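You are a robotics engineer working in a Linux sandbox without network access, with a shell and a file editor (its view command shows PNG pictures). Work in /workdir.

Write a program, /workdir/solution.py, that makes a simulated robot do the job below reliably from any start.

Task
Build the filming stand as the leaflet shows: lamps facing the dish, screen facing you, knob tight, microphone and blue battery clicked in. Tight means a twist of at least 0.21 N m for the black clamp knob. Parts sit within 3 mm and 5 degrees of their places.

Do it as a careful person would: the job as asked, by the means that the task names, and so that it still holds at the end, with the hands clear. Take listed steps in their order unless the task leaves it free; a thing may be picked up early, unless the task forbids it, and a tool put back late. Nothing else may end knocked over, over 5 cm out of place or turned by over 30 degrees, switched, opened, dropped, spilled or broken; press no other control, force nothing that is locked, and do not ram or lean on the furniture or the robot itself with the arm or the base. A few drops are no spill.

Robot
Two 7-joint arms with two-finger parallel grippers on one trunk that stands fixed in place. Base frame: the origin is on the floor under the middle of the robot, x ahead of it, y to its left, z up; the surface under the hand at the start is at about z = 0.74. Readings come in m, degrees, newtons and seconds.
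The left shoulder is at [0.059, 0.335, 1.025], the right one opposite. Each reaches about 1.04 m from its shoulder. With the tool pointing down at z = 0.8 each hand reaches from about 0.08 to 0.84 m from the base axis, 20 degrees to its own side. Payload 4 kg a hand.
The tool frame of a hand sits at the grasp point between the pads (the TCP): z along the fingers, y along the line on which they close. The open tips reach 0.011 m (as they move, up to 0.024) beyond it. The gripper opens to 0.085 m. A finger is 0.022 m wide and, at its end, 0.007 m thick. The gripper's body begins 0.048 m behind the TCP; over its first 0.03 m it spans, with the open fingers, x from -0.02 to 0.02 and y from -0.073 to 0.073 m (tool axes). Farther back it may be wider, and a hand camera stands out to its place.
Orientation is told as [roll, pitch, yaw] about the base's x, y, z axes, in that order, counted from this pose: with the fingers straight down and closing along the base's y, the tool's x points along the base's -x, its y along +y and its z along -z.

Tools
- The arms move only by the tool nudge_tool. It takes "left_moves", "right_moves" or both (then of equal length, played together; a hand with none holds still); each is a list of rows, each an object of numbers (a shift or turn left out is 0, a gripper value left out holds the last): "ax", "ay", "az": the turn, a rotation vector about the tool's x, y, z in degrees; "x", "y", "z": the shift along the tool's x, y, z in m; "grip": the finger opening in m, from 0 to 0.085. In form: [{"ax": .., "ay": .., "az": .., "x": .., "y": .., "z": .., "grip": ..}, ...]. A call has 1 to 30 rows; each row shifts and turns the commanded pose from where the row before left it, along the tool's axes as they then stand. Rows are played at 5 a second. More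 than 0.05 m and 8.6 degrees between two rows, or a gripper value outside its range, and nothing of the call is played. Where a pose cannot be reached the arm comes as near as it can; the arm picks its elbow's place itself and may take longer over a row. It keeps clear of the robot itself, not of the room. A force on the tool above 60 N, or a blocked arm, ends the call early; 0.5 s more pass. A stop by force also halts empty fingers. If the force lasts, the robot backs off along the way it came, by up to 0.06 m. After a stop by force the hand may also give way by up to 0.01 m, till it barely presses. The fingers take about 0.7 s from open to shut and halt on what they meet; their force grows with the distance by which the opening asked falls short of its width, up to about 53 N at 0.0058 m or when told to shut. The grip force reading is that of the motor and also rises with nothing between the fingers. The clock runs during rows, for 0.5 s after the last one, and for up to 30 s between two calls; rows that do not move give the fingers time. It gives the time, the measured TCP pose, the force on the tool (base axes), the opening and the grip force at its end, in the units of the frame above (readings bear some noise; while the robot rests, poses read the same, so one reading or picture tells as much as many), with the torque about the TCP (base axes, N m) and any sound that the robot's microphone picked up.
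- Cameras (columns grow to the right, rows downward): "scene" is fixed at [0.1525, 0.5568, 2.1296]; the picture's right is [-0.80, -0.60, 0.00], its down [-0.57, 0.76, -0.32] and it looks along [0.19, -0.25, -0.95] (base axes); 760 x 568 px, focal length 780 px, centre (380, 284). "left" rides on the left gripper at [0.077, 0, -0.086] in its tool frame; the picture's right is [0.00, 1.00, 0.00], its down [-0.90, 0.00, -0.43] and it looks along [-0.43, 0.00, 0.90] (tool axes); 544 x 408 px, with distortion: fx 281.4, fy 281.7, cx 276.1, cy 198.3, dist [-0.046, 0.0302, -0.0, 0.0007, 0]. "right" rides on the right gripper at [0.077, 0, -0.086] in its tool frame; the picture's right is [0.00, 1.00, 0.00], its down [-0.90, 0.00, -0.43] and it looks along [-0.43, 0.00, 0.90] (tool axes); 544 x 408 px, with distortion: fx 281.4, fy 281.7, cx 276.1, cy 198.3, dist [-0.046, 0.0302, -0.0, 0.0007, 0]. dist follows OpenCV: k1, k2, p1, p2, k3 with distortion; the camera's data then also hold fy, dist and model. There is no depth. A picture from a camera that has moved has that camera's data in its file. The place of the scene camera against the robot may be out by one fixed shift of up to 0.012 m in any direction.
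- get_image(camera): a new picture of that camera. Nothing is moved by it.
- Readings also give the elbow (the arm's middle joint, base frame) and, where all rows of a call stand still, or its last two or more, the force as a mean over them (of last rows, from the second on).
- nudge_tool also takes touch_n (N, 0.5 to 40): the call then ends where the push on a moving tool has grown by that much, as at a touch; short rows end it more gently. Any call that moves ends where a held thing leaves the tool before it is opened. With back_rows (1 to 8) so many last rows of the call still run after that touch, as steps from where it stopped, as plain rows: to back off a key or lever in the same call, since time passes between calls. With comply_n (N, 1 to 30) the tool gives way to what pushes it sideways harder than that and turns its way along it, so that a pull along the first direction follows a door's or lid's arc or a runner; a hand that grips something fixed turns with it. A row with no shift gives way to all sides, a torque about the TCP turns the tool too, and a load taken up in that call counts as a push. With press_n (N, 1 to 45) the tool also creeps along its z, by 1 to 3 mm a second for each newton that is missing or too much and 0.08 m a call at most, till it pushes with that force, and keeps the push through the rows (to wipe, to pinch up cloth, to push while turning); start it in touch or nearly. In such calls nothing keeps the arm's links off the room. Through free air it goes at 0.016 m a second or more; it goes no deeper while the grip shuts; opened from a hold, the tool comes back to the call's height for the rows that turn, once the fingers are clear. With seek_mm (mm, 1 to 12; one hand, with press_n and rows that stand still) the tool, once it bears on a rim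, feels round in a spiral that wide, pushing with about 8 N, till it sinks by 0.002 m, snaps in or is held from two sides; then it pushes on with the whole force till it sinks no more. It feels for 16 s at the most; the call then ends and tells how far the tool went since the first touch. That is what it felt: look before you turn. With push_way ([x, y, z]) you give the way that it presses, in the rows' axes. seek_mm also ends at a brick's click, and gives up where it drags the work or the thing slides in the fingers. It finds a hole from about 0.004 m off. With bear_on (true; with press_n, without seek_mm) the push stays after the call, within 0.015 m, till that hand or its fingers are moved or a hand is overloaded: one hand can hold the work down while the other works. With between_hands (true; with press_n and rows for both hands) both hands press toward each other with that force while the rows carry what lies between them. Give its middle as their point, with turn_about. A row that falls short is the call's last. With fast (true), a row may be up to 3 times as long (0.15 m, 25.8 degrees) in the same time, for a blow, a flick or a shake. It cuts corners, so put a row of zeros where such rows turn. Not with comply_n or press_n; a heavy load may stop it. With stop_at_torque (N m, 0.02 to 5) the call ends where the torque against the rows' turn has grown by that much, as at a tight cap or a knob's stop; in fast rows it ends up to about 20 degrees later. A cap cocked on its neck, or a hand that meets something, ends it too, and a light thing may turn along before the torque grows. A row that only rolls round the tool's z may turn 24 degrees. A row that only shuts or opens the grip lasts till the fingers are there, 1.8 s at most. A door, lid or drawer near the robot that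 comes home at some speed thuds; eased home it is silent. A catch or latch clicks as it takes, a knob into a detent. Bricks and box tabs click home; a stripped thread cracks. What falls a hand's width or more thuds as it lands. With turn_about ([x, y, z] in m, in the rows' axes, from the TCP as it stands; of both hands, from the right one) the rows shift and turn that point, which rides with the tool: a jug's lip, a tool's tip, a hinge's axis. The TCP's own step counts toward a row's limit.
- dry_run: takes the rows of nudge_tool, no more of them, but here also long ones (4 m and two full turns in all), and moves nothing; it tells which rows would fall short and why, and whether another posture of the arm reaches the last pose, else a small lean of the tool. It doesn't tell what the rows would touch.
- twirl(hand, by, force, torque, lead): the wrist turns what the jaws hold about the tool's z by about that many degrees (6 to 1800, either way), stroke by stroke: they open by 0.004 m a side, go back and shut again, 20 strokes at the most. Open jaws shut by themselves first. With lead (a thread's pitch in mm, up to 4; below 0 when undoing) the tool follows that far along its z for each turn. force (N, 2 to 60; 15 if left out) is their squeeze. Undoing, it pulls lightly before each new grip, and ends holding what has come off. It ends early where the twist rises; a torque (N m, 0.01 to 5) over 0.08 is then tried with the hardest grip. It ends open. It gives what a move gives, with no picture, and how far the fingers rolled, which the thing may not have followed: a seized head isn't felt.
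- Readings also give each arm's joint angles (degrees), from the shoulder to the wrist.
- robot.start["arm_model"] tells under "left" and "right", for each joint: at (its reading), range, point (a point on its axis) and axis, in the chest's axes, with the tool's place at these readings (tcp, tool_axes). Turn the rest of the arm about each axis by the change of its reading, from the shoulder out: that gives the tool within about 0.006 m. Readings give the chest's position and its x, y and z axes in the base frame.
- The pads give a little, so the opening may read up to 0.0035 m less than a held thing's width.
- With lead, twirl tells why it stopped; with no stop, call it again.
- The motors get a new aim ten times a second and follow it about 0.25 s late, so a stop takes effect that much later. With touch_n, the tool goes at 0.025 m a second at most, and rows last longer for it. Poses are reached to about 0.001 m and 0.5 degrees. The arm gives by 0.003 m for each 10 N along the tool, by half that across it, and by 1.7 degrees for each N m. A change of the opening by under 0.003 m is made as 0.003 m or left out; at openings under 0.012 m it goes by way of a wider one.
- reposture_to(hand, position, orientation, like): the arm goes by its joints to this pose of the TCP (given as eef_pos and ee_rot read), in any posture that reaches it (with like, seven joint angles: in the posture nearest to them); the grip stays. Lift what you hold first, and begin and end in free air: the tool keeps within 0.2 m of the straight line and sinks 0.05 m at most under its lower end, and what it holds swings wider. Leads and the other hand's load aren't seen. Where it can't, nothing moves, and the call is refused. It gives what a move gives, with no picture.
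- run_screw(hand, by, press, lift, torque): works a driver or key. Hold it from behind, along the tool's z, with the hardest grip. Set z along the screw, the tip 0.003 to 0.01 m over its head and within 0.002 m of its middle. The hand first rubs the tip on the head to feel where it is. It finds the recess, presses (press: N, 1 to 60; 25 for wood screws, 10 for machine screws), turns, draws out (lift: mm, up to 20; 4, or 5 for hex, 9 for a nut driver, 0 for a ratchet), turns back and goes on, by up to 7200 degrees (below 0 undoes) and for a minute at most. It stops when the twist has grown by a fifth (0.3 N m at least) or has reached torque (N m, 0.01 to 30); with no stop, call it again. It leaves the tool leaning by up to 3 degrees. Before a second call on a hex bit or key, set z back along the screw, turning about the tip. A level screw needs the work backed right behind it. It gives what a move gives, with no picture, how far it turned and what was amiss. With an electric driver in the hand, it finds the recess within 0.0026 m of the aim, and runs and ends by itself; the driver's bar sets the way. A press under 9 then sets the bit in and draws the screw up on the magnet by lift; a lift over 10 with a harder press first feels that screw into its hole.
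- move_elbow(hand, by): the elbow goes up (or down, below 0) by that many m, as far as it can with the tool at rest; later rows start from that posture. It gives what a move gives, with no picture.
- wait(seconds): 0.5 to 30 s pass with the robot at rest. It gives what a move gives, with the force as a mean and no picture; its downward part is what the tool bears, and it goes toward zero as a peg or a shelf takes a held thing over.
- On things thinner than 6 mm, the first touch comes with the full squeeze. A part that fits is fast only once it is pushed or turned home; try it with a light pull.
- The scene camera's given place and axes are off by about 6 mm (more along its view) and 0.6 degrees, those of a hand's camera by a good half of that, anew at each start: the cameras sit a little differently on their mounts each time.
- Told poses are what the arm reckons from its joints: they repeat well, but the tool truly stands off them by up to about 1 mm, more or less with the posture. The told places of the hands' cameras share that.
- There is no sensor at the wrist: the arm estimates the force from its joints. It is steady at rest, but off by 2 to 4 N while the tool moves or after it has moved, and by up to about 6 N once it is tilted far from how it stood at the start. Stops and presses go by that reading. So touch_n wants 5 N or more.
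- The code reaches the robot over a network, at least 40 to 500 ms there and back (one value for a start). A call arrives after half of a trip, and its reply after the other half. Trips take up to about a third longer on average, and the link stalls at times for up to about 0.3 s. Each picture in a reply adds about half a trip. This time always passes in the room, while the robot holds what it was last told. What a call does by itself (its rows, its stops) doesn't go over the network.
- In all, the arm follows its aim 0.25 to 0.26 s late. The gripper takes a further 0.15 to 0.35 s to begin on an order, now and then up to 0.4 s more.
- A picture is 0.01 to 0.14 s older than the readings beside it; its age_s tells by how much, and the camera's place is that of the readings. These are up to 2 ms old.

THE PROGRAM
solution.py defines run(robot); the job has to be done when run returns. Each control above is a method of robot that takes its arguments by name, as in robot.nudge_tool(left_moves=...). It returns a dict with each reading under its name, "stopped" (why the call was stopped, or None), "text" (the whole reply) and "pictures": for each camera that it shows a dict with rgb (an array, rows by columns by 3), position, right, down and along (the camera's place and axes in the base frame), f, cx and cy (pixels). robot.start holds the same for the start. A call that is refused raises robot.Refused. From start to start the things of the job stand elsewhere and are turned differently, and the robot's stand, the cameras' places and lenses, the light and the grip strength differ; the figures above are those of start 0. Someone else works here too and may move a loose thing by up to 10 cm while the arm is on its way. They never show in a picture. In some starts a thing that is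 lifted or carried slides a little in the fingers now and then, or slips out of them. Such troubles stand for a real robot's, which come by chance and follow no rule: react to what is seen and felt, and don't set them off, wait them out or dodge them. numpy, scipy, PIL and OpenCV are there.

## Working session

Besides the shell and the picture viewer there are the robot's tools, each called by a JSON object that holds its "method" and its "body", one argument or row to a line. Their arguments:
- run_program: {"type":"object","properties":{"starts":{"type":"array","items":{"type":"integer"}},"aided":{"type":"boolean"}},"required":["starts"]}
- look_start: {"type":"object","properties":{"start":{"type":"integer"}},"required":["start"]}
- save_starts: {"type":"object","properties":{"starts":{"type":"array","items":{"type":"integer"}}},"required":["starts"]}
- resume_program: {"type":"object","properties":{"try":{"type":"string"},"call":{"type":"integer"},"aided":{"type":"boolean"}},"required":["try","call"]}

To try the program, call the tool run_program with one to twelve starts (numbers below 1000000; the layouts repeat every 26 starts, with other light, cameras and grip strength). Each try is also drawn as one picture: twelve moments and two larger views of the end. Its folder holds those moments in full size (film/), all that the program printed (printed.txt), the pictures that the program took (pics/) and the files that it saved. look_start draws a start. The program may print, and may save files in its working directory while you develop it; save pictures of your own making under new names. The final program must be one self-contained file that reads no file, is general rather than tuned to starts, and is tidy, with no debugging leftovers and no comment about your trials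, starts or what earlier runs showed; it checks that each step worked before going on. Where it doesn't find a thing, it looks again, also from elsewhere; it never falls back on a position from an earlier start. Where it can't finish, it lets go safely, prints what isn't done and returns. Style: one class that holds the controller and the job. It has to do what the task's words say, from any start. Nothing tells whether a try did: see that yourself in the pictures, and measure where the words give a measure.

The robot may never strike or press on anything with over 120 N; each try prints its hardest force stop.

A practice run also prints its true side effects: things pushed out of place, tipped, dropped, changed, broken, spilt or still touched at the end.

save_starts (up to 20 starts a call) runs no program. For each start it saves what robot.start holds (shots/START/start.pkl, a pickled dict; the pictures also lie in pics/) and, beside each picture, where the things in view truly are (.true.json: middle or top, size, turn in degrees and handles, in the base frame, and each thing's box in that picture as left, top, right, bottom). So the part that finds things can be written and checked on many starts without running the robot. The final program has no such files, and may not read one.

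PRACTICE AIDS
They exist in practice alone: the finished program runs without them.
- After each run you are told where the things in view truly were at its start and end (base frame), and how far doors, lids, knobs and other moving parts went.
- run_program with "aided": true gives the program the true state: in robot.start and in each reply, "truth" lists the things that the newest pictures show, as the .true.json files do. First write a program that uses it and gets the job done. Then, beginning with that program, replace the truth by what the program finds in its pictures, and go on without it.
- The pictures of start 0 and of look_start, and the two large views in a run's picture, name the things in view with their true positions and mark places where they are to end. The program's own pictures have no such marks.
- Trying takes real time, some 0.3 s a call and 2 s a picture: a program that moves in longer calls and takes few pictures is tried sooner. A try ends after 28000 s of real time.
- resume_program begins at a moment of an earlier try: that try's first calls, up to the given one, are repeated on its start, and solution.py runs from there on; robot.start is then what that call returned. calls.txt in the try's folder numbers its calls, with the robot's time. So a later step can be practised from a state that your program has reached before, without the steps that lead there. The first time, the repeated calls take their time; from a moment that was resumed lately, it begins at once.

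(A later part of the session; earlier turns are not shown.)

```bash
cd /workdir && cat src/c_z_search.py
```

```text
# ---------------------------------------------------------------------------------------------
# Finding things: colours say roughly where, then many poses are tried against the pictures.
# ---------------------------------------------------------------------------------------------

def sphere_points(count):
    heights = 1 - 2 * (np.arange(count) + 0.5) / count
    return turn(EZ, 137.508 * np.arange(count)) @ EX * np.sqrt(1 - heights ** 2)[:, None] + heights[:, None] * EZ


SIGHTS = sphere_points(240).astype(np.float32)
CHANCE = np.random.default_rng(0)


def spaced(weights, count):
    total = np.cumsum(weights)
    return np.searchsorted(total, (np.arange(count) + 0.5) / count * total[-1])


def aspects(shape):
    """For each line of sight, a fixed number of the edge and skin samples that the shape shows along it."""
    if not hasattr(shape, 'aspects'):
        count, rows = 48 if shape.radius < 0.08 else 120, []
        for sight in SIGHTS:
            eye = shape.middle + max(0.3, 3 * shape.radius) * sight
            lengths = facing_weights(shape, eye) * shape.lengths * np.sqrt(1.001 - (shape.tangents @ sight) ** 2)
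            lengths[lengths > 0] *= ~shape_hides(shape, np.eye(4), eye, shape.points[lengths > 0])
            areas = np.maximum(shape.skin_normals @ sight, 0)
            areas[areas > 0] *= ~boxes_hide(shape.solids, eye, shape.skin[areas > 0])
            edges, skin = spaced(lengths, count), spaced(areas, count)
            rows.append((np.vstack([shape.points[edges], shape.skin[skin]]).T, shape.tangents[edges].T,
                         shape.skin_paints[skin], lengths.sum(), areas.sum()))
        points, tangents, paints, lengths, areas = map(np.array, zip(*rows))
        shape.aspects = Record(points=points.astype(np.float32), tangents=tangents.astype(np.float32), paints=paints,
                               lengths=lengths / lengths.mean(), areas=areas / areas.mean(), count=count)
    return shape.aspects


def lookups(view, x, y, depth):
    """Rows and columns for coordinates in the camera's frame, and whether the view shows these points."""
    x, y = x / np.maximum(depth, 1e-3), y / np.maximum(depth, 1e-3)
    square = np.minimum(x * x + y * y, 4)
    gain = 1 + square * (float(view.dist[0]) + square * float(view.dist[1]))
    column, row = [(v * gain * float(f) + float(c + 0.5)).astype(np.int32) for v, f, c in zip((x, y), view.focal, view.centre)]
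    shown = (depth > 0.02) & (column >= 0) & (column < view.size[0]) & (row >= 0) & (row < view.size[1])
    row, column = row * shown, column * shown
    return row, column, shown & (depth < view.blind_depths[row // CELL, column // CELL])


def pose_scores(shape, poses, views, blur):
    """How well each pose goes with the views, by edges (within `blur` metres) and by colours; up to about 1 each."""
    table, totals, weight = aspects(shape), np.zeros((2, len(poses))), np.full(len(poses), 0.3)
    count = table.count
    for view in views:
        local = (inverse(view.camera) @ poses).astype(np.float32)
        r, p = local[:, :3, :3], local[:, :3, 3:]
        aspect = np.argmax((-(np.swapaxes(p, 1, 2) @ r)[:, 0] - shape.middle.astype(np.float32)) @ SIGHTS.T, 1)
        x, y, depth = np.swapaxes(r @ table.points[aspect] + p, 0, 1)
        row, column, shown = lookups(view, x, y, depth)
        tx, ty, tz = np.swapaxes(r @ table.tangents[aspect], 0, 1)
        bins = np.round(np.arctan2(ty * depth[:, :count] - y[:, :count] * tz, tx * depth[:, :count] - x[:, :count] * tz)
                        * np.float32(8 / np.pi)).astype(np.int32) & 7
        spread = np.hypot(1, blur * view.focal[0] / max(np.linalg.norm(p[0]), 0.1))
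        edges = closeness(spread)[view.distances[bins, row[:, :count], column[:, :count]]]
        colours = PAINT_TABLES[table.paints[aspect], view.tones[row[:, count:], column[:, count:]]]
        totals[0] += table.lengths[aspect] * np.mean((edges - 0.3) * shown[:, :count], 1) / 0.7
        totals[1] += table.areas[aspect] * np.mean((colours - 0.5) * shown[:, count:], 1) / 0.5
        weight += shown.mean(1)
    return totals / weight.max()


def overall_scores(shape, poses, views, blur):
    """Edges and colours as one score; the right colour counts little where no edges go with it."""
    edges, colours = pose_scores(shape, poses, views, blur)
    return edges + np.minimum(colours, colours * np.clip(edges + 0.55, 0, 1))


def paint_map(view, paint, known=()):
    """How well each pixel goes with a paint, less what the known things, given as (shape, pose), account for."""
    explained = np.zeros(view.tones.shape, np.float32)
    for shape, t in known:
        if PAINT_TABLES[list(PAINTS).index(paint)] @ shape.tones > 1:
            row, column, shown = lookups(view, *apply(inverse(view.camera) @ t, shape.skin).T)
            cover = np.zeros(view.blind_depths.shape, np.uint8)
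            cover[row[shown] // CELL, column[shown] // CELL] = 1
            cover = cv2.dilate(cover, np.ones((3, 3), np.uint8)).repeat(CELL, 0).repeat(CELL, 1)
            explained = np.maximum(explained, cover * shape.tones[view.tones])
    return PAINT_TABLES[list(PAINTS).index(paint), view.tones] * (1 - explained)


def part_map(view, shape, known, edge):
    """The paint map for a shape, less blobs that are too wide for it and the floor before the table's edge."""
    values, eye = paint_map(view, shape.paint, known), view.camera[:3, 3]
    _, labels, stats, _ = cv2.connectedComponentsWithStats((values > 0.6).astype(np.uint8))
    sheets = stats[:, cv2.CC_STAT_AREA] > (2.2 * shape.radius * view.focal[0] / (eye[2] - TABLE)) ** 2
    floor = (cell_rays(view) - eye) @ np.cross(EY, (edge, 0, TABLE) - eye) > 0
    return values * ~((labels > 0) & sheets[labels] | floor.repeat(CELL, 0).repeat(CELL, 1))


def colour_votes(views, maps, points):
    """The share of the views in which each point lies on a paint, given a map of it for each view."""
    total, count = np.zeros(points.shape[:-1]), np.full(points.shape[:-1], 0.7)
    for view, values in zip(views, maps):
        row, column, shown = lookups(view, *np.moveaxis(apply(inverse(view.camera), points).astype(np.float32), -1, 0))
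        total += values[row, column] * shown
        count += shown
    return total / count


def grid_between(low, high, steps):
    return np.stack(np.meshgrid(*[np.arange(a, b + 1e-6, s) for a, b, s in zip(low, high, steps)], indexing='ij'), -1)


def colour_spots(shape, views, known, low, high):
    """Places between two corners where the views agree on a spot of the shape's paint, the likeliest first."""
    step = np.clip(shape.radius / 6, 0.005, 0.012)
    grid = grid_between(low, high, (step, step, 0.011))
    votes = colour_votes(views, (part_map(view, shape, known, low[0] + 0.01) for view in views), grid) ** 2
    width = 0.4 * shape.radius / step
    field = (cv2.GaussianBlur(votes, (0, 0), width) - 0.7 * cv2.GaussianBlur(votes, (0, 0), 2.5 * width)).reshape(votes.shape)
    first = field.max()
    while field.max() > max(0.15 * first, 0.005):
        spot = grid[np.unravel_index(np.argmax(field), field.shape)]
        field[np.linalg.norm(grid[:, :, 0, :2] - spot[:2], axis=-1) < max(0.8 * shape.radius, 0.02)] = 0
        yield spot


def best_views(views, point, most):
    """Those views that show a point best."""
    def worth(view):
        probes = point + 0.012 * np.vstack([np.eye(3), -np.eye(3)])
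        return lookups(view, *apply(inverse(view.camera), probes).T)[2].mean() ** 2 / np.linalg.norm(view.camera[:3, 3] - point)

    worths = np.array([worth(view) for view in views])
    return [views[k] for k in np.argsort(-worths)[:most] if worths[k] > 0]


def pose_distances(shape, poses, t):
    """How far poses are from t, in metres at the shape's rim; what looks the same counts as the same."""
    shift = np.linalg.norm(apply(poses, shape.middle[None])[:, 0] - apply(t, shape.middle), axis=-1)
    traces = np.einsum('nij,kij->nk', poses[:, :3, :3], t[:3, :3] @ shape.symmetries[:, :3, :3]).max(1)
    return shift + shape.radius * np.sqrt(np.maximum(3 - traces, 0))


def best_distinct(shape, poses, scores, apart, count):
    left, chosen = np.argsort(-scores)[:40 * count], []
    while len(left) and len(chosen) < count:
        chosen.append(left[0])
        left = left[pose_distances(shape, poses[left], poses[left[0]]) > apart]
    return poses[chosen]


def scattered(shape, poses, count, size, freedom):
    """Copies of the poses, turned and shifted at random by about `size` metres along the free axes."""
    poses = np.repeat(poses, count, 0)
    changes = CHANCE.normal(size=(len(poses), 6)) * size * CHANCE.uniform(0.2, 1.2, (len(poses), 1)) @ freedom
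    changes[::count] = 0
    r = Rotation.from_rotvec(changes[:, :3] * 1.3 / shape.radius).as_matrix() @ poses[:, :3, :3]
    return pose(r, apply(poses, shape.middle[None])[:, 0] + changes[:, 3:] - r @ shape.middle)


ON_TABLE, SLIDING, ANYHOW = np.diag([0.0, 0, 1, 1, 1, 0]), np.diag([0, 0, 0.1, 1, 1, 0]), np.eye(6)


def narrowed(shape, poses, views, size, freedom, count=3, apart=None):
    """The few best poses that a search with ever smaller steps reaches from the given ones."""
    for keep in (30, 22, 16, 12, 8, 6, count):
        scores = overall_scores(shape, poses, views, 0.6 * size)
        best = best_distinct(shape, poses, scores, apart or 0.3 * shape.radius, keep)
        poses, size = scattered(shape, best, 400 // keep, size, freedom), max(0.68 * size, 0.7 * MM)
    return best


FACES = np.array([swing(way, EZ) for way in (EZ, -EZ, EX, -EX, EY, -EY)])
QUARTER_TURNS = np.concatenate([turn(EZ, yaw) @ FACES for yaw in (0, 90, 180, 270)])


def floor_heights(known, points):
    """The height of the table, or of the board that lies on it, under each point."""
    heights = np.full(len(points), TABLE)
    for shape, t in known:
        if shape.floor:
            heights[(np.abs(apply(inverse(t), points)[:, :2]) < shape.hull.halves[0, :2]).all(1)] = TABLE + shape.floor
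    return heights


def lying_poses(shape, yaw_step):
    """The different ways in which a shape lies flat at height 0, with its middle over the origin."""
    poses = []
    for face, yaw in itertools.product(FACES, range(0, 360, yaw_step)):
        r = turn(EZ, yaw) @ face
        t = pose(r, -((shape.corners - shape.middle) @ face[2]).min() * EZ - r @ shape.middle)
        if not poses or pose_distances(shape, np.array(poses), t).min() > 0.14 * shape.radius:
            poses.append(t)
    return np.array(poses)


def swept_spots(shape, views, known, low, high):
    """Places where the shape fits best when it is tried all over whatever has its paint."""
    step, lying = max(0.22 * shape.radius, 0.006), lying_poses(shape, 20)
    points = grid_between(low, high, (step, step, 1)).reshape(-1, 3)
    points[:, 2] = floor_heights(known, points)
    parts = [item for item in known if not item[0].floor]
    probes = points + np.linspace(0.01, np.ptp(shape.corners, axis=0).max() - 0.005, 3)[:, None, None] * EZ
    points = points[colour_votes(views, (paint_map(view, shape.paint, parts) for view in views), probes).max(0) > 0.3]
    tiles, scores = (points[:, :2] // 0.08) @ (1, 100), np.zeros(len(points))
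    for tile in np.unique(tiles):
        here = points[tiles == tile]
        poses = shifted(lying, here[:, None]).reshape(-1, 4, 4)
        edges, colours = pose_scores(shape, poses, best_views(views, here.mean(0), 6), 0.45 * step)
        scores[tiles == tile] = (edges + 0.5 * np.minimum(colours, 0.4)).reshape(len(here), -1).max(1)
    while scores.max(initial=0) > 0.25:
        spot = points[np.argmax(scores)]
        scores[np.linalg.norm(points - spot, axis=1) < 0.8 * shape.radius] = 0
        yield spot + 0.015 * EZ


def judged(shape, t, views, others=()):
    """The evidence for a pose, and the shares of its edges and of its colours that the views bear out."""
    due, found = edge_match(shape, t, views, others)
    shown = matching = 0
    for view in views:
        eye = view.camera[:3, 3]
        points = apply(t, shape.skin)
        areas = np.sum(unit(eye - points) * (shape.skin_normals @ t[:3, :3].T), 1)
        row, column, seen = lookups(view, *apply(inverse(view.camera), points).T)
        index = np.nonzero(seen & (areas > 0))[0]
        index = index[::len(index) // 250 + 1]
        index = index[~hidden(view, points[index], others) & ~boxes_hide(placed(shape.solids, t), eye, points[index])]
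        shown += areas[index].sum()
        matching += areas[index] @ PAINT_TABLES[shape.skin_paints[index], view.tones[row[index], column[index]]]
    edges, colours = found / (due + 20), matching / (shown + 1)
    return Record(pose=t, due=due, edges=edges, colours=colours, evidence=(found - 0.25 * due) * colours)


def is_plausible(found):
    return found.due > 60 and found.edges > 0.36 and found.colours > 0.45


def is_certain(found):
    return found.due > 300 and found.edges > 0.54 and found.colours > 0.6


def is_settled(found):
    return is_certain(found) and found.lead > 0.25


def fits_from(shape, guesses, views, known, size, freedom=ANYHOW, belief=FREE, count=3):
    """The judged poses that the search and the fit reach from the guesses."""
    poses = narrowed(shape, guesses, views, size, freedom, count)
    return [judged(shape, fitted(shape, t, views, known, belief), views, known) for t in poses]


def best_of(shape, results):
    """The result with the most evidence; its `lead` tells how far ahead of other poses it is."""
    best = max(results, key=lambda found: found.evidence)
    rivals = [found.evidence for found in results if pose_distances(shape, found.pose[None], best.pose)[0] > 0.5 * shape.radius]
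    best.lead = 1 - max(rivals + [0]) / max(best.evidence, 1)
    return best


def levelled(shape, t):
    """The rotation nearest to that of t in which a shape lies flat."""
    r = (t @ shape.symmetries)[:, :3, :3]
    k, axis = np.unravel_index(np.argmax(np.abs(r[:, 2]) - 1e-4 * np.arange(len(r))[:, None]), (len(r), 3))
    return swing(r[k, :, axis] * np.sign(r[k, 2, axis]), EZ) @ t[:3, :3]


def lean_of(shape, t):
    return angle_of(levelled(shape, t).T @ t[:3, :3])


def dropped(shape, t, known):
    """The pose straight above or below t at which the shape touches the table or a board."""
    corners = apply(t, shape.corners)
    return shifted(t, (floor_heights(known, corners) - corners[:, 2]).max() * EZ)


def turned_over(shape, t, turns):
    """Those poses that differ from t, when the shape is turned about its middle in each of the given ways."""
    poses = t @ pose(turns, shape.middle - turns @ shape.middle)
    poses = poses[pose_distances(shape, poses, t) > 0.5 * shape.radius]
    return best_distinct(shape, poses, np.zeros(len(poses)), 0.1 * shape.radius, len(poses))


def laid_flat(shape, found, views, known):
    """A result with the shape flat on its floor, if the views go nearly as well with that; else the result as it is."""
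    r, middle = levelled(shape, found.pose), apply(found.pose, shape.middle)
    flat = pose(r, middle - r @ shape.middle)
    rise = floor_heights(known, middle[None])[0] - apply(flat, shape.corners)[:, 2].min()
    if lean_of(shape, found.pose) > 8 or abs(rise) > 0.005:
        return found
    level = judged(shape, fitted(shape, shifted(flat, rise * EZ), views, known, STANDING), views, known)
    return Record(**{**vars(found), **vars(level)}) if level.evidence > 0.88 * found.evidence - 3 else found


def fit_at(shape, spot, views, known):
    """The best pose round a spot: lying flat, leaning, or one of these another way round."""
    floors = np.unique(floor_heights(known, spot + 0.7 * shape.radius * FACES[:, 2]))
    guesses = np.concatenate([shifted(lying_poses(shape, 10), [*spot[:2], floor]) for floor in floors])
    if spot[2] > floors.max() + shape.radius:
        guesses = np.concatenate([guesses, shifted(guesses, (spot[2] - floors.max() - 0.5 * shape.radius) * EZ)])
    size, results = 0.2 * shape.radius, []
    for spread, freedom in (([0, 0, 0.3, 1, 1, 0], ON_TABLE), ([1.6, 1.6, 0.3, 0.7, 0.7, 0.5], ANYHOW)):
        starts = scattered(shape, guesses, 1200 // len(guesses) + 9, size, np.diag(spread))
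        results += fits_from(shape, starts, views, known, size, freedom)
    best = best_of(shape, results)
    if best.edges > 0.3 or best.edges > 0.18 and best.colours > 0.45:
        others = turned_over(shape, best.pose, QUARTER_TURNS)
        starts = scattered(shape, others, 1400 // len(others), size, np.diag([0.2, 0.2, 0.2, 1, 1, 1]))
        results += fits_from(shape, starts, views, known, 0.6 * size)
        for other in turned_over(shape, best_of(shape, results).pose, turn(np.eye(3), 180)):
            results += [judged(shape, fitted(shape, t, views, known, slide=3), views, known) for t in (other, dropped(shape, other, known))]
        poses, evidence = np.array([found.pose for found in results]), np.array([found.evidence for found in results])
        for t in best_distinct(shape, poses, evidence, 0.5 * shape.radius, 2):
            results += fits_from(shape, scattered(shape, t[None], 500, 0.2 * size, ANYHOW), views, known, 0.2 * size, count=1)
    for found in results:
        found.evidence *= 0.85 if found.pose[2, 3] - dropped(shape, found.pose, known)[2, 3] > 0.003 else 1
    best = best_of(shape, [found for found in results if not is_buried(shape, found.pose, known)] or results)
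    return laid_flat(shape, best, views, known)


def is_buried(shape, t, known):
    """Whether a pose would have the shape sunk in the table or in something else, or something else sunk in it."""
    points = apply(t, shape.skin[::len(shape.skin) // 400 + 1])
    sunk, swallowed = points[:, 2] < TABLE - 3 * MM, 0
    for other, where in known:
        sunk |= boxes_hold(placed(other.hull if len(other.drums) else other.solids, where), points, 2.5 * MM if other.floor else MM)
        swallowed += boxes_hold(placed(shape.solids, t), apply(where, other.skin), 2.5 * MM).sum() * other.step ** 2
        if other is shape and pose_distances(shape, where[None], t)[0] < 0.4 * shape.radius:
            return True
    return max(sunk.mean(), swallowed / len(shape.skin) / shape.step ** 2) > 0.05


def search(shape, views, known, low, high, effort):
    """The likeliest pose of a loose part between two corners, or None."""
    results = []
    for spot in itertools.chain(*[itertools.islice(spots(shape, views, known, low, high), most)
                                  for spots, most in ((colour_spots, 3 * effort), (swept_spots, 6 * effort))]):
        near = best_views(views, spot, 8)
        if len(near) > 1:
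            found = fit_at(shape, spot, near, known)
            if is_plausible(found) and not is_buried(shape, found.pose, known):
                results.append(found)
                if is_certain(found):
                    break
    return max(results, key=lambda found: found.edges * found.colours * min(found.due, 400), default=None)


def search_board(shape, views, known, low, high):
    """The likeliest pose of the base or a tray between two corners, or None."""
    best, most = None, 0.68
    for spot in itertools.islice(colour_spots(shape, views, known, [*low, TABLE + 0.012], [*high, TABLE + 0.012]), 4):
        guesses = pose(turn(EZ, np.arange(0, 360, 5)), [*spot[:2], TABLE])
        poses = narrowed(shape, scattered(shape, guesses, 20, 0.25 * shape.radius, SLIDING), views, 0.15 * shape.radius, ON_TABLE)
        edges, colours = pose_scores(shape, poses[:1], views, 0.004)[:, 0]
        if edges > most and colours > 0.1:
            best, most = poses[0], edges
        if most > 0.82:
            break
    return best


def search_leaflet(views, known, about):
    """The leaflet leans back, faces the robot and stands somewhere about a point; None if it doesn't show."""
    shape = SHAPES['leaflet']
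    guesses = pose(turn(EZ, np.arange(-130, -49, 5)) @ turn(EX, -30), [*about, TABLE + MM])
    poses = narrowed(shape, scattered(shape, guesses, 200, 0.08, SLIDING), views, 0.03, ON_TABLE)
    along = pose(position=np.arange(-0.25, 0.25, 0.004)[:, None] * EX)
    poses = narrowed(shape, (poses[:, None] @ along).reshape(-1, 4, 4), views, 0.008, ON_TABLE)
    return poses[0] if pose_scores(shape, poses[:1], views, 0.006)[0, 0] > 0.35 else None


def table_edge(views, low, high):
    """How near to the robot the table's wood reaches between two corners."""
    grid = grid_between([*low, TABLE], [*high, TABLE], (0.004, 0.02, 1))[:, :, 0]
    wooden = np.mean(colour_votes(views, (paint_map(view, 'wood') for view in views), grid) > 0.5, 1) > 0.35
    return grid[np.argmax(wooden), 0, 0] if wooden.any() else high[0]


def across_sight(views, point):
    """A matrix that takes out of a change of pose what the views can't tell: for one view, the shift along its sight."""
    sight = np.r_[0, 0, 0, unit(point - views[0].camera[:3, 3])] * (len(views) == 1)
    return np.eye(6) - np.outer(sight, sight)


def refitted(shape, t, views, known, belief, sizes, freedom, about=None):
    """A pose measured anew: the fit from where it was, unless a search so many metres round it does clearly better."""
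    def result(start, slide=0):
        found = judged(shape, fitted(shape, start, views, known, belief, slide, about=about), views, known)
        found.moved = pose_distances(shape, found.pose[None], t)[0]
        return found

    near = result(t, 3)
    starts = [narrowed(shape, scattered(shape, t[None], 900, size, freedom), views, 0.5 * size, freedom, len(sizes), size) for size in sizes]
    better = [far for far in map(result, np.concatenate(starts))
              if far.evidence > near.evidence + 0.15 * abs(near.evidence) + 5
              and far.edges > near.edges + min(8 * far.moved, 0.17) and far.colours > near.colours - 0.15]
    return max(better, key=lambda found: found.evidence * found.edges, default=near)


def nearest_alike(shape, t, like):
    """Of the poses in which a shape looks as it does at t, the one turned most like `like`."""
    alike = t @ shape.symmetries
    t = alike[np.argmin(angle_of(inverse(like) @ alike))]
    return t @ pose(turn(EZ, heading((inverse(t) @ like)[:, 0]))) if shape.folds == ROUND else t
```

```bash
cd /workdir && sed -n '326,334p' src/a_geometry.py; grep -n "ring = lambda" -B8 -A14 src/a_geometry.py; sed -n '17,21p;41,45p;108,112p;120,127p;160,164p;200,206p;213,216p' src/d_arm.py; echo ------; sed -n '20,24p;31,34p;54,58p;69,73p;144,146p;157,159p;199,202p;206,210p;218,222p' src/d_grasp.py; grep -n "\.lines\|\.line\b\|\.share\b" src/*.py harness.py dev.py
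```

```text
        lit=lit_sides((start + end) / 2, normal, other, kind, blocks, floor + 1 if floor else np.inf)[line],
        skin=np.vstack([s[0] for s in skin]) * MM,
        skin_normals=np.vstack([np.broadcast_to(s[1], s[0].shape) for s in skin]),
        skin_paints=paints, step=step,
        handles=box_set([as_box(b) for b in blocks]), solids=box_set([as_box(b) for b in solids]),
        drums=np.array(drums).reshape(-1, 5) * MM,
        hull=box_set([as_box(b) for b in blocks] + [b for d in drums for b in drum_boxes(*d)]),
        corners=np.unique(corners.round(6), axis=0), middle=middle,
        radius=np.linalg.norm(corners - middle, axis=1).max())
195-    """A turned body: (radius, height) from its bottom outward and up; cores are solid drums in it."""
196-    return Record(profile=np.array(profile, float), paints=paints, centre=np.array([x, y, 0.0]),
197-                  cores=cores, facets=facets)
198-
199-
200-def lathe_surface(body, paint, step):
201-    """Edges and painted surface points of a turned body."""
202-    edges, skin = [], []
203:    ring = lambda offset: turn(EZ, (np.arange(body.facets + 1) + offset) * 360 / body.facets)
204-    corner, middle = ring(0), ring(0.5)
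205-    points = np.c_[body.profile[:, 0], np.zeros(len(body.profile)), body.profile[:, 1]]
206-    along = unit(np.diff(points, axis=0))
207-    normals = np.cross(EY, along)
208-    paints = body.paints or [paint] * len(along)
209-    for i, normal in enumerate(normals):
210-        a, b = points[i], points[i + 1]
211-        rows = max(int(round(np.linalg.norm(b - a) / step)), 1)
212-        for p in a + (np.arange(rows)[:, None] + 0.5) / rows * (b - a):
213-            count = max(int(2 * np.pi * p[0] / step), 3)
214-            around = turn(EZ, np.arange(count) * 360 / count)
215-            skin.append((around @ p + body.centre, around @ normal, paints[i]))
216-        for k in range(body.facets):
217-            if normal[0] > 0.05:
def bar(start, end, width, thickness):
    """A box between two points of the tool's y-z plane (millimetres)."""
    start, end = np.array([0, *start]) * MM, np.array([0, *end]) * MM
    return pose(swing(EZ, unit(end - start)), (start + end) / 2), np.array([width * MM, thickness * MM, np.linalg.norm(end - start)]) / 2



WRIST = box_set([as_box(block(76, 76, -160, -97)), as_box(block(88, 88, -355, -160)), as_box(block(22, 34, -124, -81, -44)),
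                 as_box(block(36, 96, -180, -143, 50)), as_box(block(36, 10, -128, -102, 54)),
                 (MOUNT @ at(z=-14), np.array([14, 14, 14]) * MM)])

def limb_gap(arm, joints, obstacles):
    """How near the upper arm and the forearm come to the obstacles in any of these postures."""
    return min(box_gaps(limb, frames, obstacles).min() for limb, frames in zip(LIMBS, limb_frames(arm, joints).swapaxes(0, 1)))

    shoulder = arm.points[1]
    upper, fore, hand = np.linalg.norm(np.diff([*arm.points[[1, 3, 5]], arm.tool[:3, 3]], axis=0), axis=1)
    offset = tools[..., :3, 3] - hand * tools[..., :3, 2] - shoulder
    reach, way = np.linalg.norm(offset, axis=-1), unit(offset)
    along = (upper ** 2 - fore ** 2 + reach ** 2) / (2 * reach)
    elbow = along[..., None] * way + np.sqrt(np.maximum(upper ** 2 - along ** 2, 0))[..., None] * unit(EZ - way * way[..., 2:])
    bend = angle_between(offset - elbow, tools[..., :3, 2])
    cost = (np.maximum(reach - 0.66, 0) / 0.04) ** 2 + (np.maximum(0.36 - reach, 0) / 0.06) ** 2


LIFTS = sorted(itertools.product((0, 0.03, 0.07, 0.12, 0.17, 0.23), repeat=2), key=lambda pair: sum(pair) + 0.3 * max(pair))
SLANTS = [(0, 0), (0.3, 0), (0.6, 0), (1, 0), (0.5, -55), (0.5, 55)]  # of a lift: its share toward the shoulder, and how far that is swung

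    """Joint angles, a small step apart, on a clear way from one posture to another; or None."""
    span = np.abs(goal - joints).max()
    for spread in np.linspace(0.03 * span, 45, 40):
        shares = np.linspace(0, 1, 5 * int((span + 3 * spread) / 20 + 1) + 1)[1:, None]
        way = np.clip(joints + shares * (goal - joints) + 4 * shares * (1 - shares) * spread * CHANCE.normal(size=7), *arm.limits)
        if min(box_gaps(body, forward(arm, way)[0], obstacles).min(), limb_gap(arm, way, obstacles)) > 0.012:
            return way[4::5]

SIGHT = turn(EY, -12) @ EZ
STANCES = tool_rotation(*np.array(list(itertools.product(range(0, 360, 15), range(-55, 40, 15), (-25, -12, 0, 12, 25)))).T)

------
            counts = np.clip((size / 0.0008).astype(int), 3, 36)
            x, z = np.meshgrid(*[size[k] * ((np.arange(counts[k]) + 0.5) * 2 / counts[k] - 1) for k in (0, 2)])
            points = np.stack([x.ravel(), 0 * x.ravel(), z.ravel()], 1)
            solid = np.all([boxes_hold(shape.solids, apply(frame, points + side * (size[1] - 0.5 * MM) * EY)) for side in (-1, 1)], 0)
            yield Record(frame=frame, width=2 * size[1], points=points[solid], area=4 * size[0] * size[2] / len(points),
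                         band=0.009, least=4.4, beyond=0.009, edgewise=False)
        if top > 3 * radius:
            length, points = shape.corners[:, 2].max(), grid_between((-MM, 0, -MM), (MM, 0, MM), (MM, 1, MM)).reshape(-1, 3)
            yield Record(frame=pose(turn(EX, 90), length / 2 * EZ), width=length, points=points, area=6 * MM ** 2,
                    hold = face.points[touched].mean(0)
                    cost = 130 / area + 0.5 * ((hold @ r[:, 0] - offset) / 0.008) ** 2 + 3 * face.edgewise
                    for flip in (0, 180):
                        tool = face.frame @ pose(r @ turn(EZ, flip), r @ (offset, 0, first + depth - tip_reach(face.width)))
                        yield tool, cost, (middle - apply(face.frame, hold)) @ tool[:3, :3]
            free = box_gaps(finger_boxes(face.width + 2 * MM), poses, shape.hull, MM) > 0
            free[free] = box_gaps(joined([link_boxes(face.width), WRIST]), poses[free], shape.hull, 0.006) > 0.005
            shut = face.width - 0.014 if kind == FOAM else face.width - 0.004 if face.edgewise else 0.0
            columns.append((poses[free], costs[free], levers[free], np.full(free.sum(), face.width), np.full(free.sum(), shut)))
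    return Record(**dict(zip(('pose', 'cost', 'lever', 'width', 'shut'), map(np.concatenate, zip(*columns)))))
def apart(first, second):
    """For two lists of tool poses on the base, whether the hands have different sockets and lean away from each other."""
    between = first[:, None, :3, 3] - second[:, :3, 3]
def grasp_pairs(grasps, first, second, suiting, room):
    """Pairs of grasps, from two lists of costs, that two hands can have on a part with room between them; cheapest first."""
    a, b = cheapest(first, 500), cheapest(second, 500)
    for grasp in grasps.values():
        body = joined([loaded_hand(shape, grasp), placed(hand_boxes(OPEN), STEP_BACK)])
        poses = poses[box_gaps(body, poses @ grasp.pose, obstacles, 0.04) > 0.035]
    return best_distinct(Record(middle=shape.middle, radius=0.1, symmetries=np.eye(4)[None]), poses, -np.arange(len(poses)), 0.07, 6)
    """The poses of the way with the most room on which the base, raised by `lift`, turns and gets to a point."""
    yaw, (x, y) = heading(start[:3, 0]), start[:2, 3]
    count = int(abs(swing_by) / 7.5) + 1
    yaws = [yaw] * int(np.linalg.norm(target - (x, y)) / 0.015 + 1) + [yaw + swing_by * (k + 1) / count for k in range(count)]
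    ahead = round((target[0] - x) / 0.01) * 0.01
    def stage(yaw, height):
        frames = pose(turn(EZ, yaw), places + height * EZ)
        hard, soft = box_gaps(body, frames, fixed, 0.014), box_gaps(body, frames, loose, 0.012)
        return frames, 60 * (hard < 2 * MM) + ((0.014 - hard) / 0.008) ** 2 + np.minimum((0.012 - soft) / 0.006, 2.5) ** 2

harness.py:66:    for p, q in zip(*[(project(view, P + s * T)[0] - off + 0.5) * z - 0.5 for s in (-1, 1)]): cv2.line(img, tuple((p * 16).astype(int)), tuple((q * 16).astype(int)), (0, 255, 0), 1, cv2.LINE_AA, 4)
dev.py:26:    for p,q in zip(a,b): cv2.line(img,tuple((p*16).astype(int)),tuple((q*16).astype(int)),col,1,cv2.LINE_AA,4)
```

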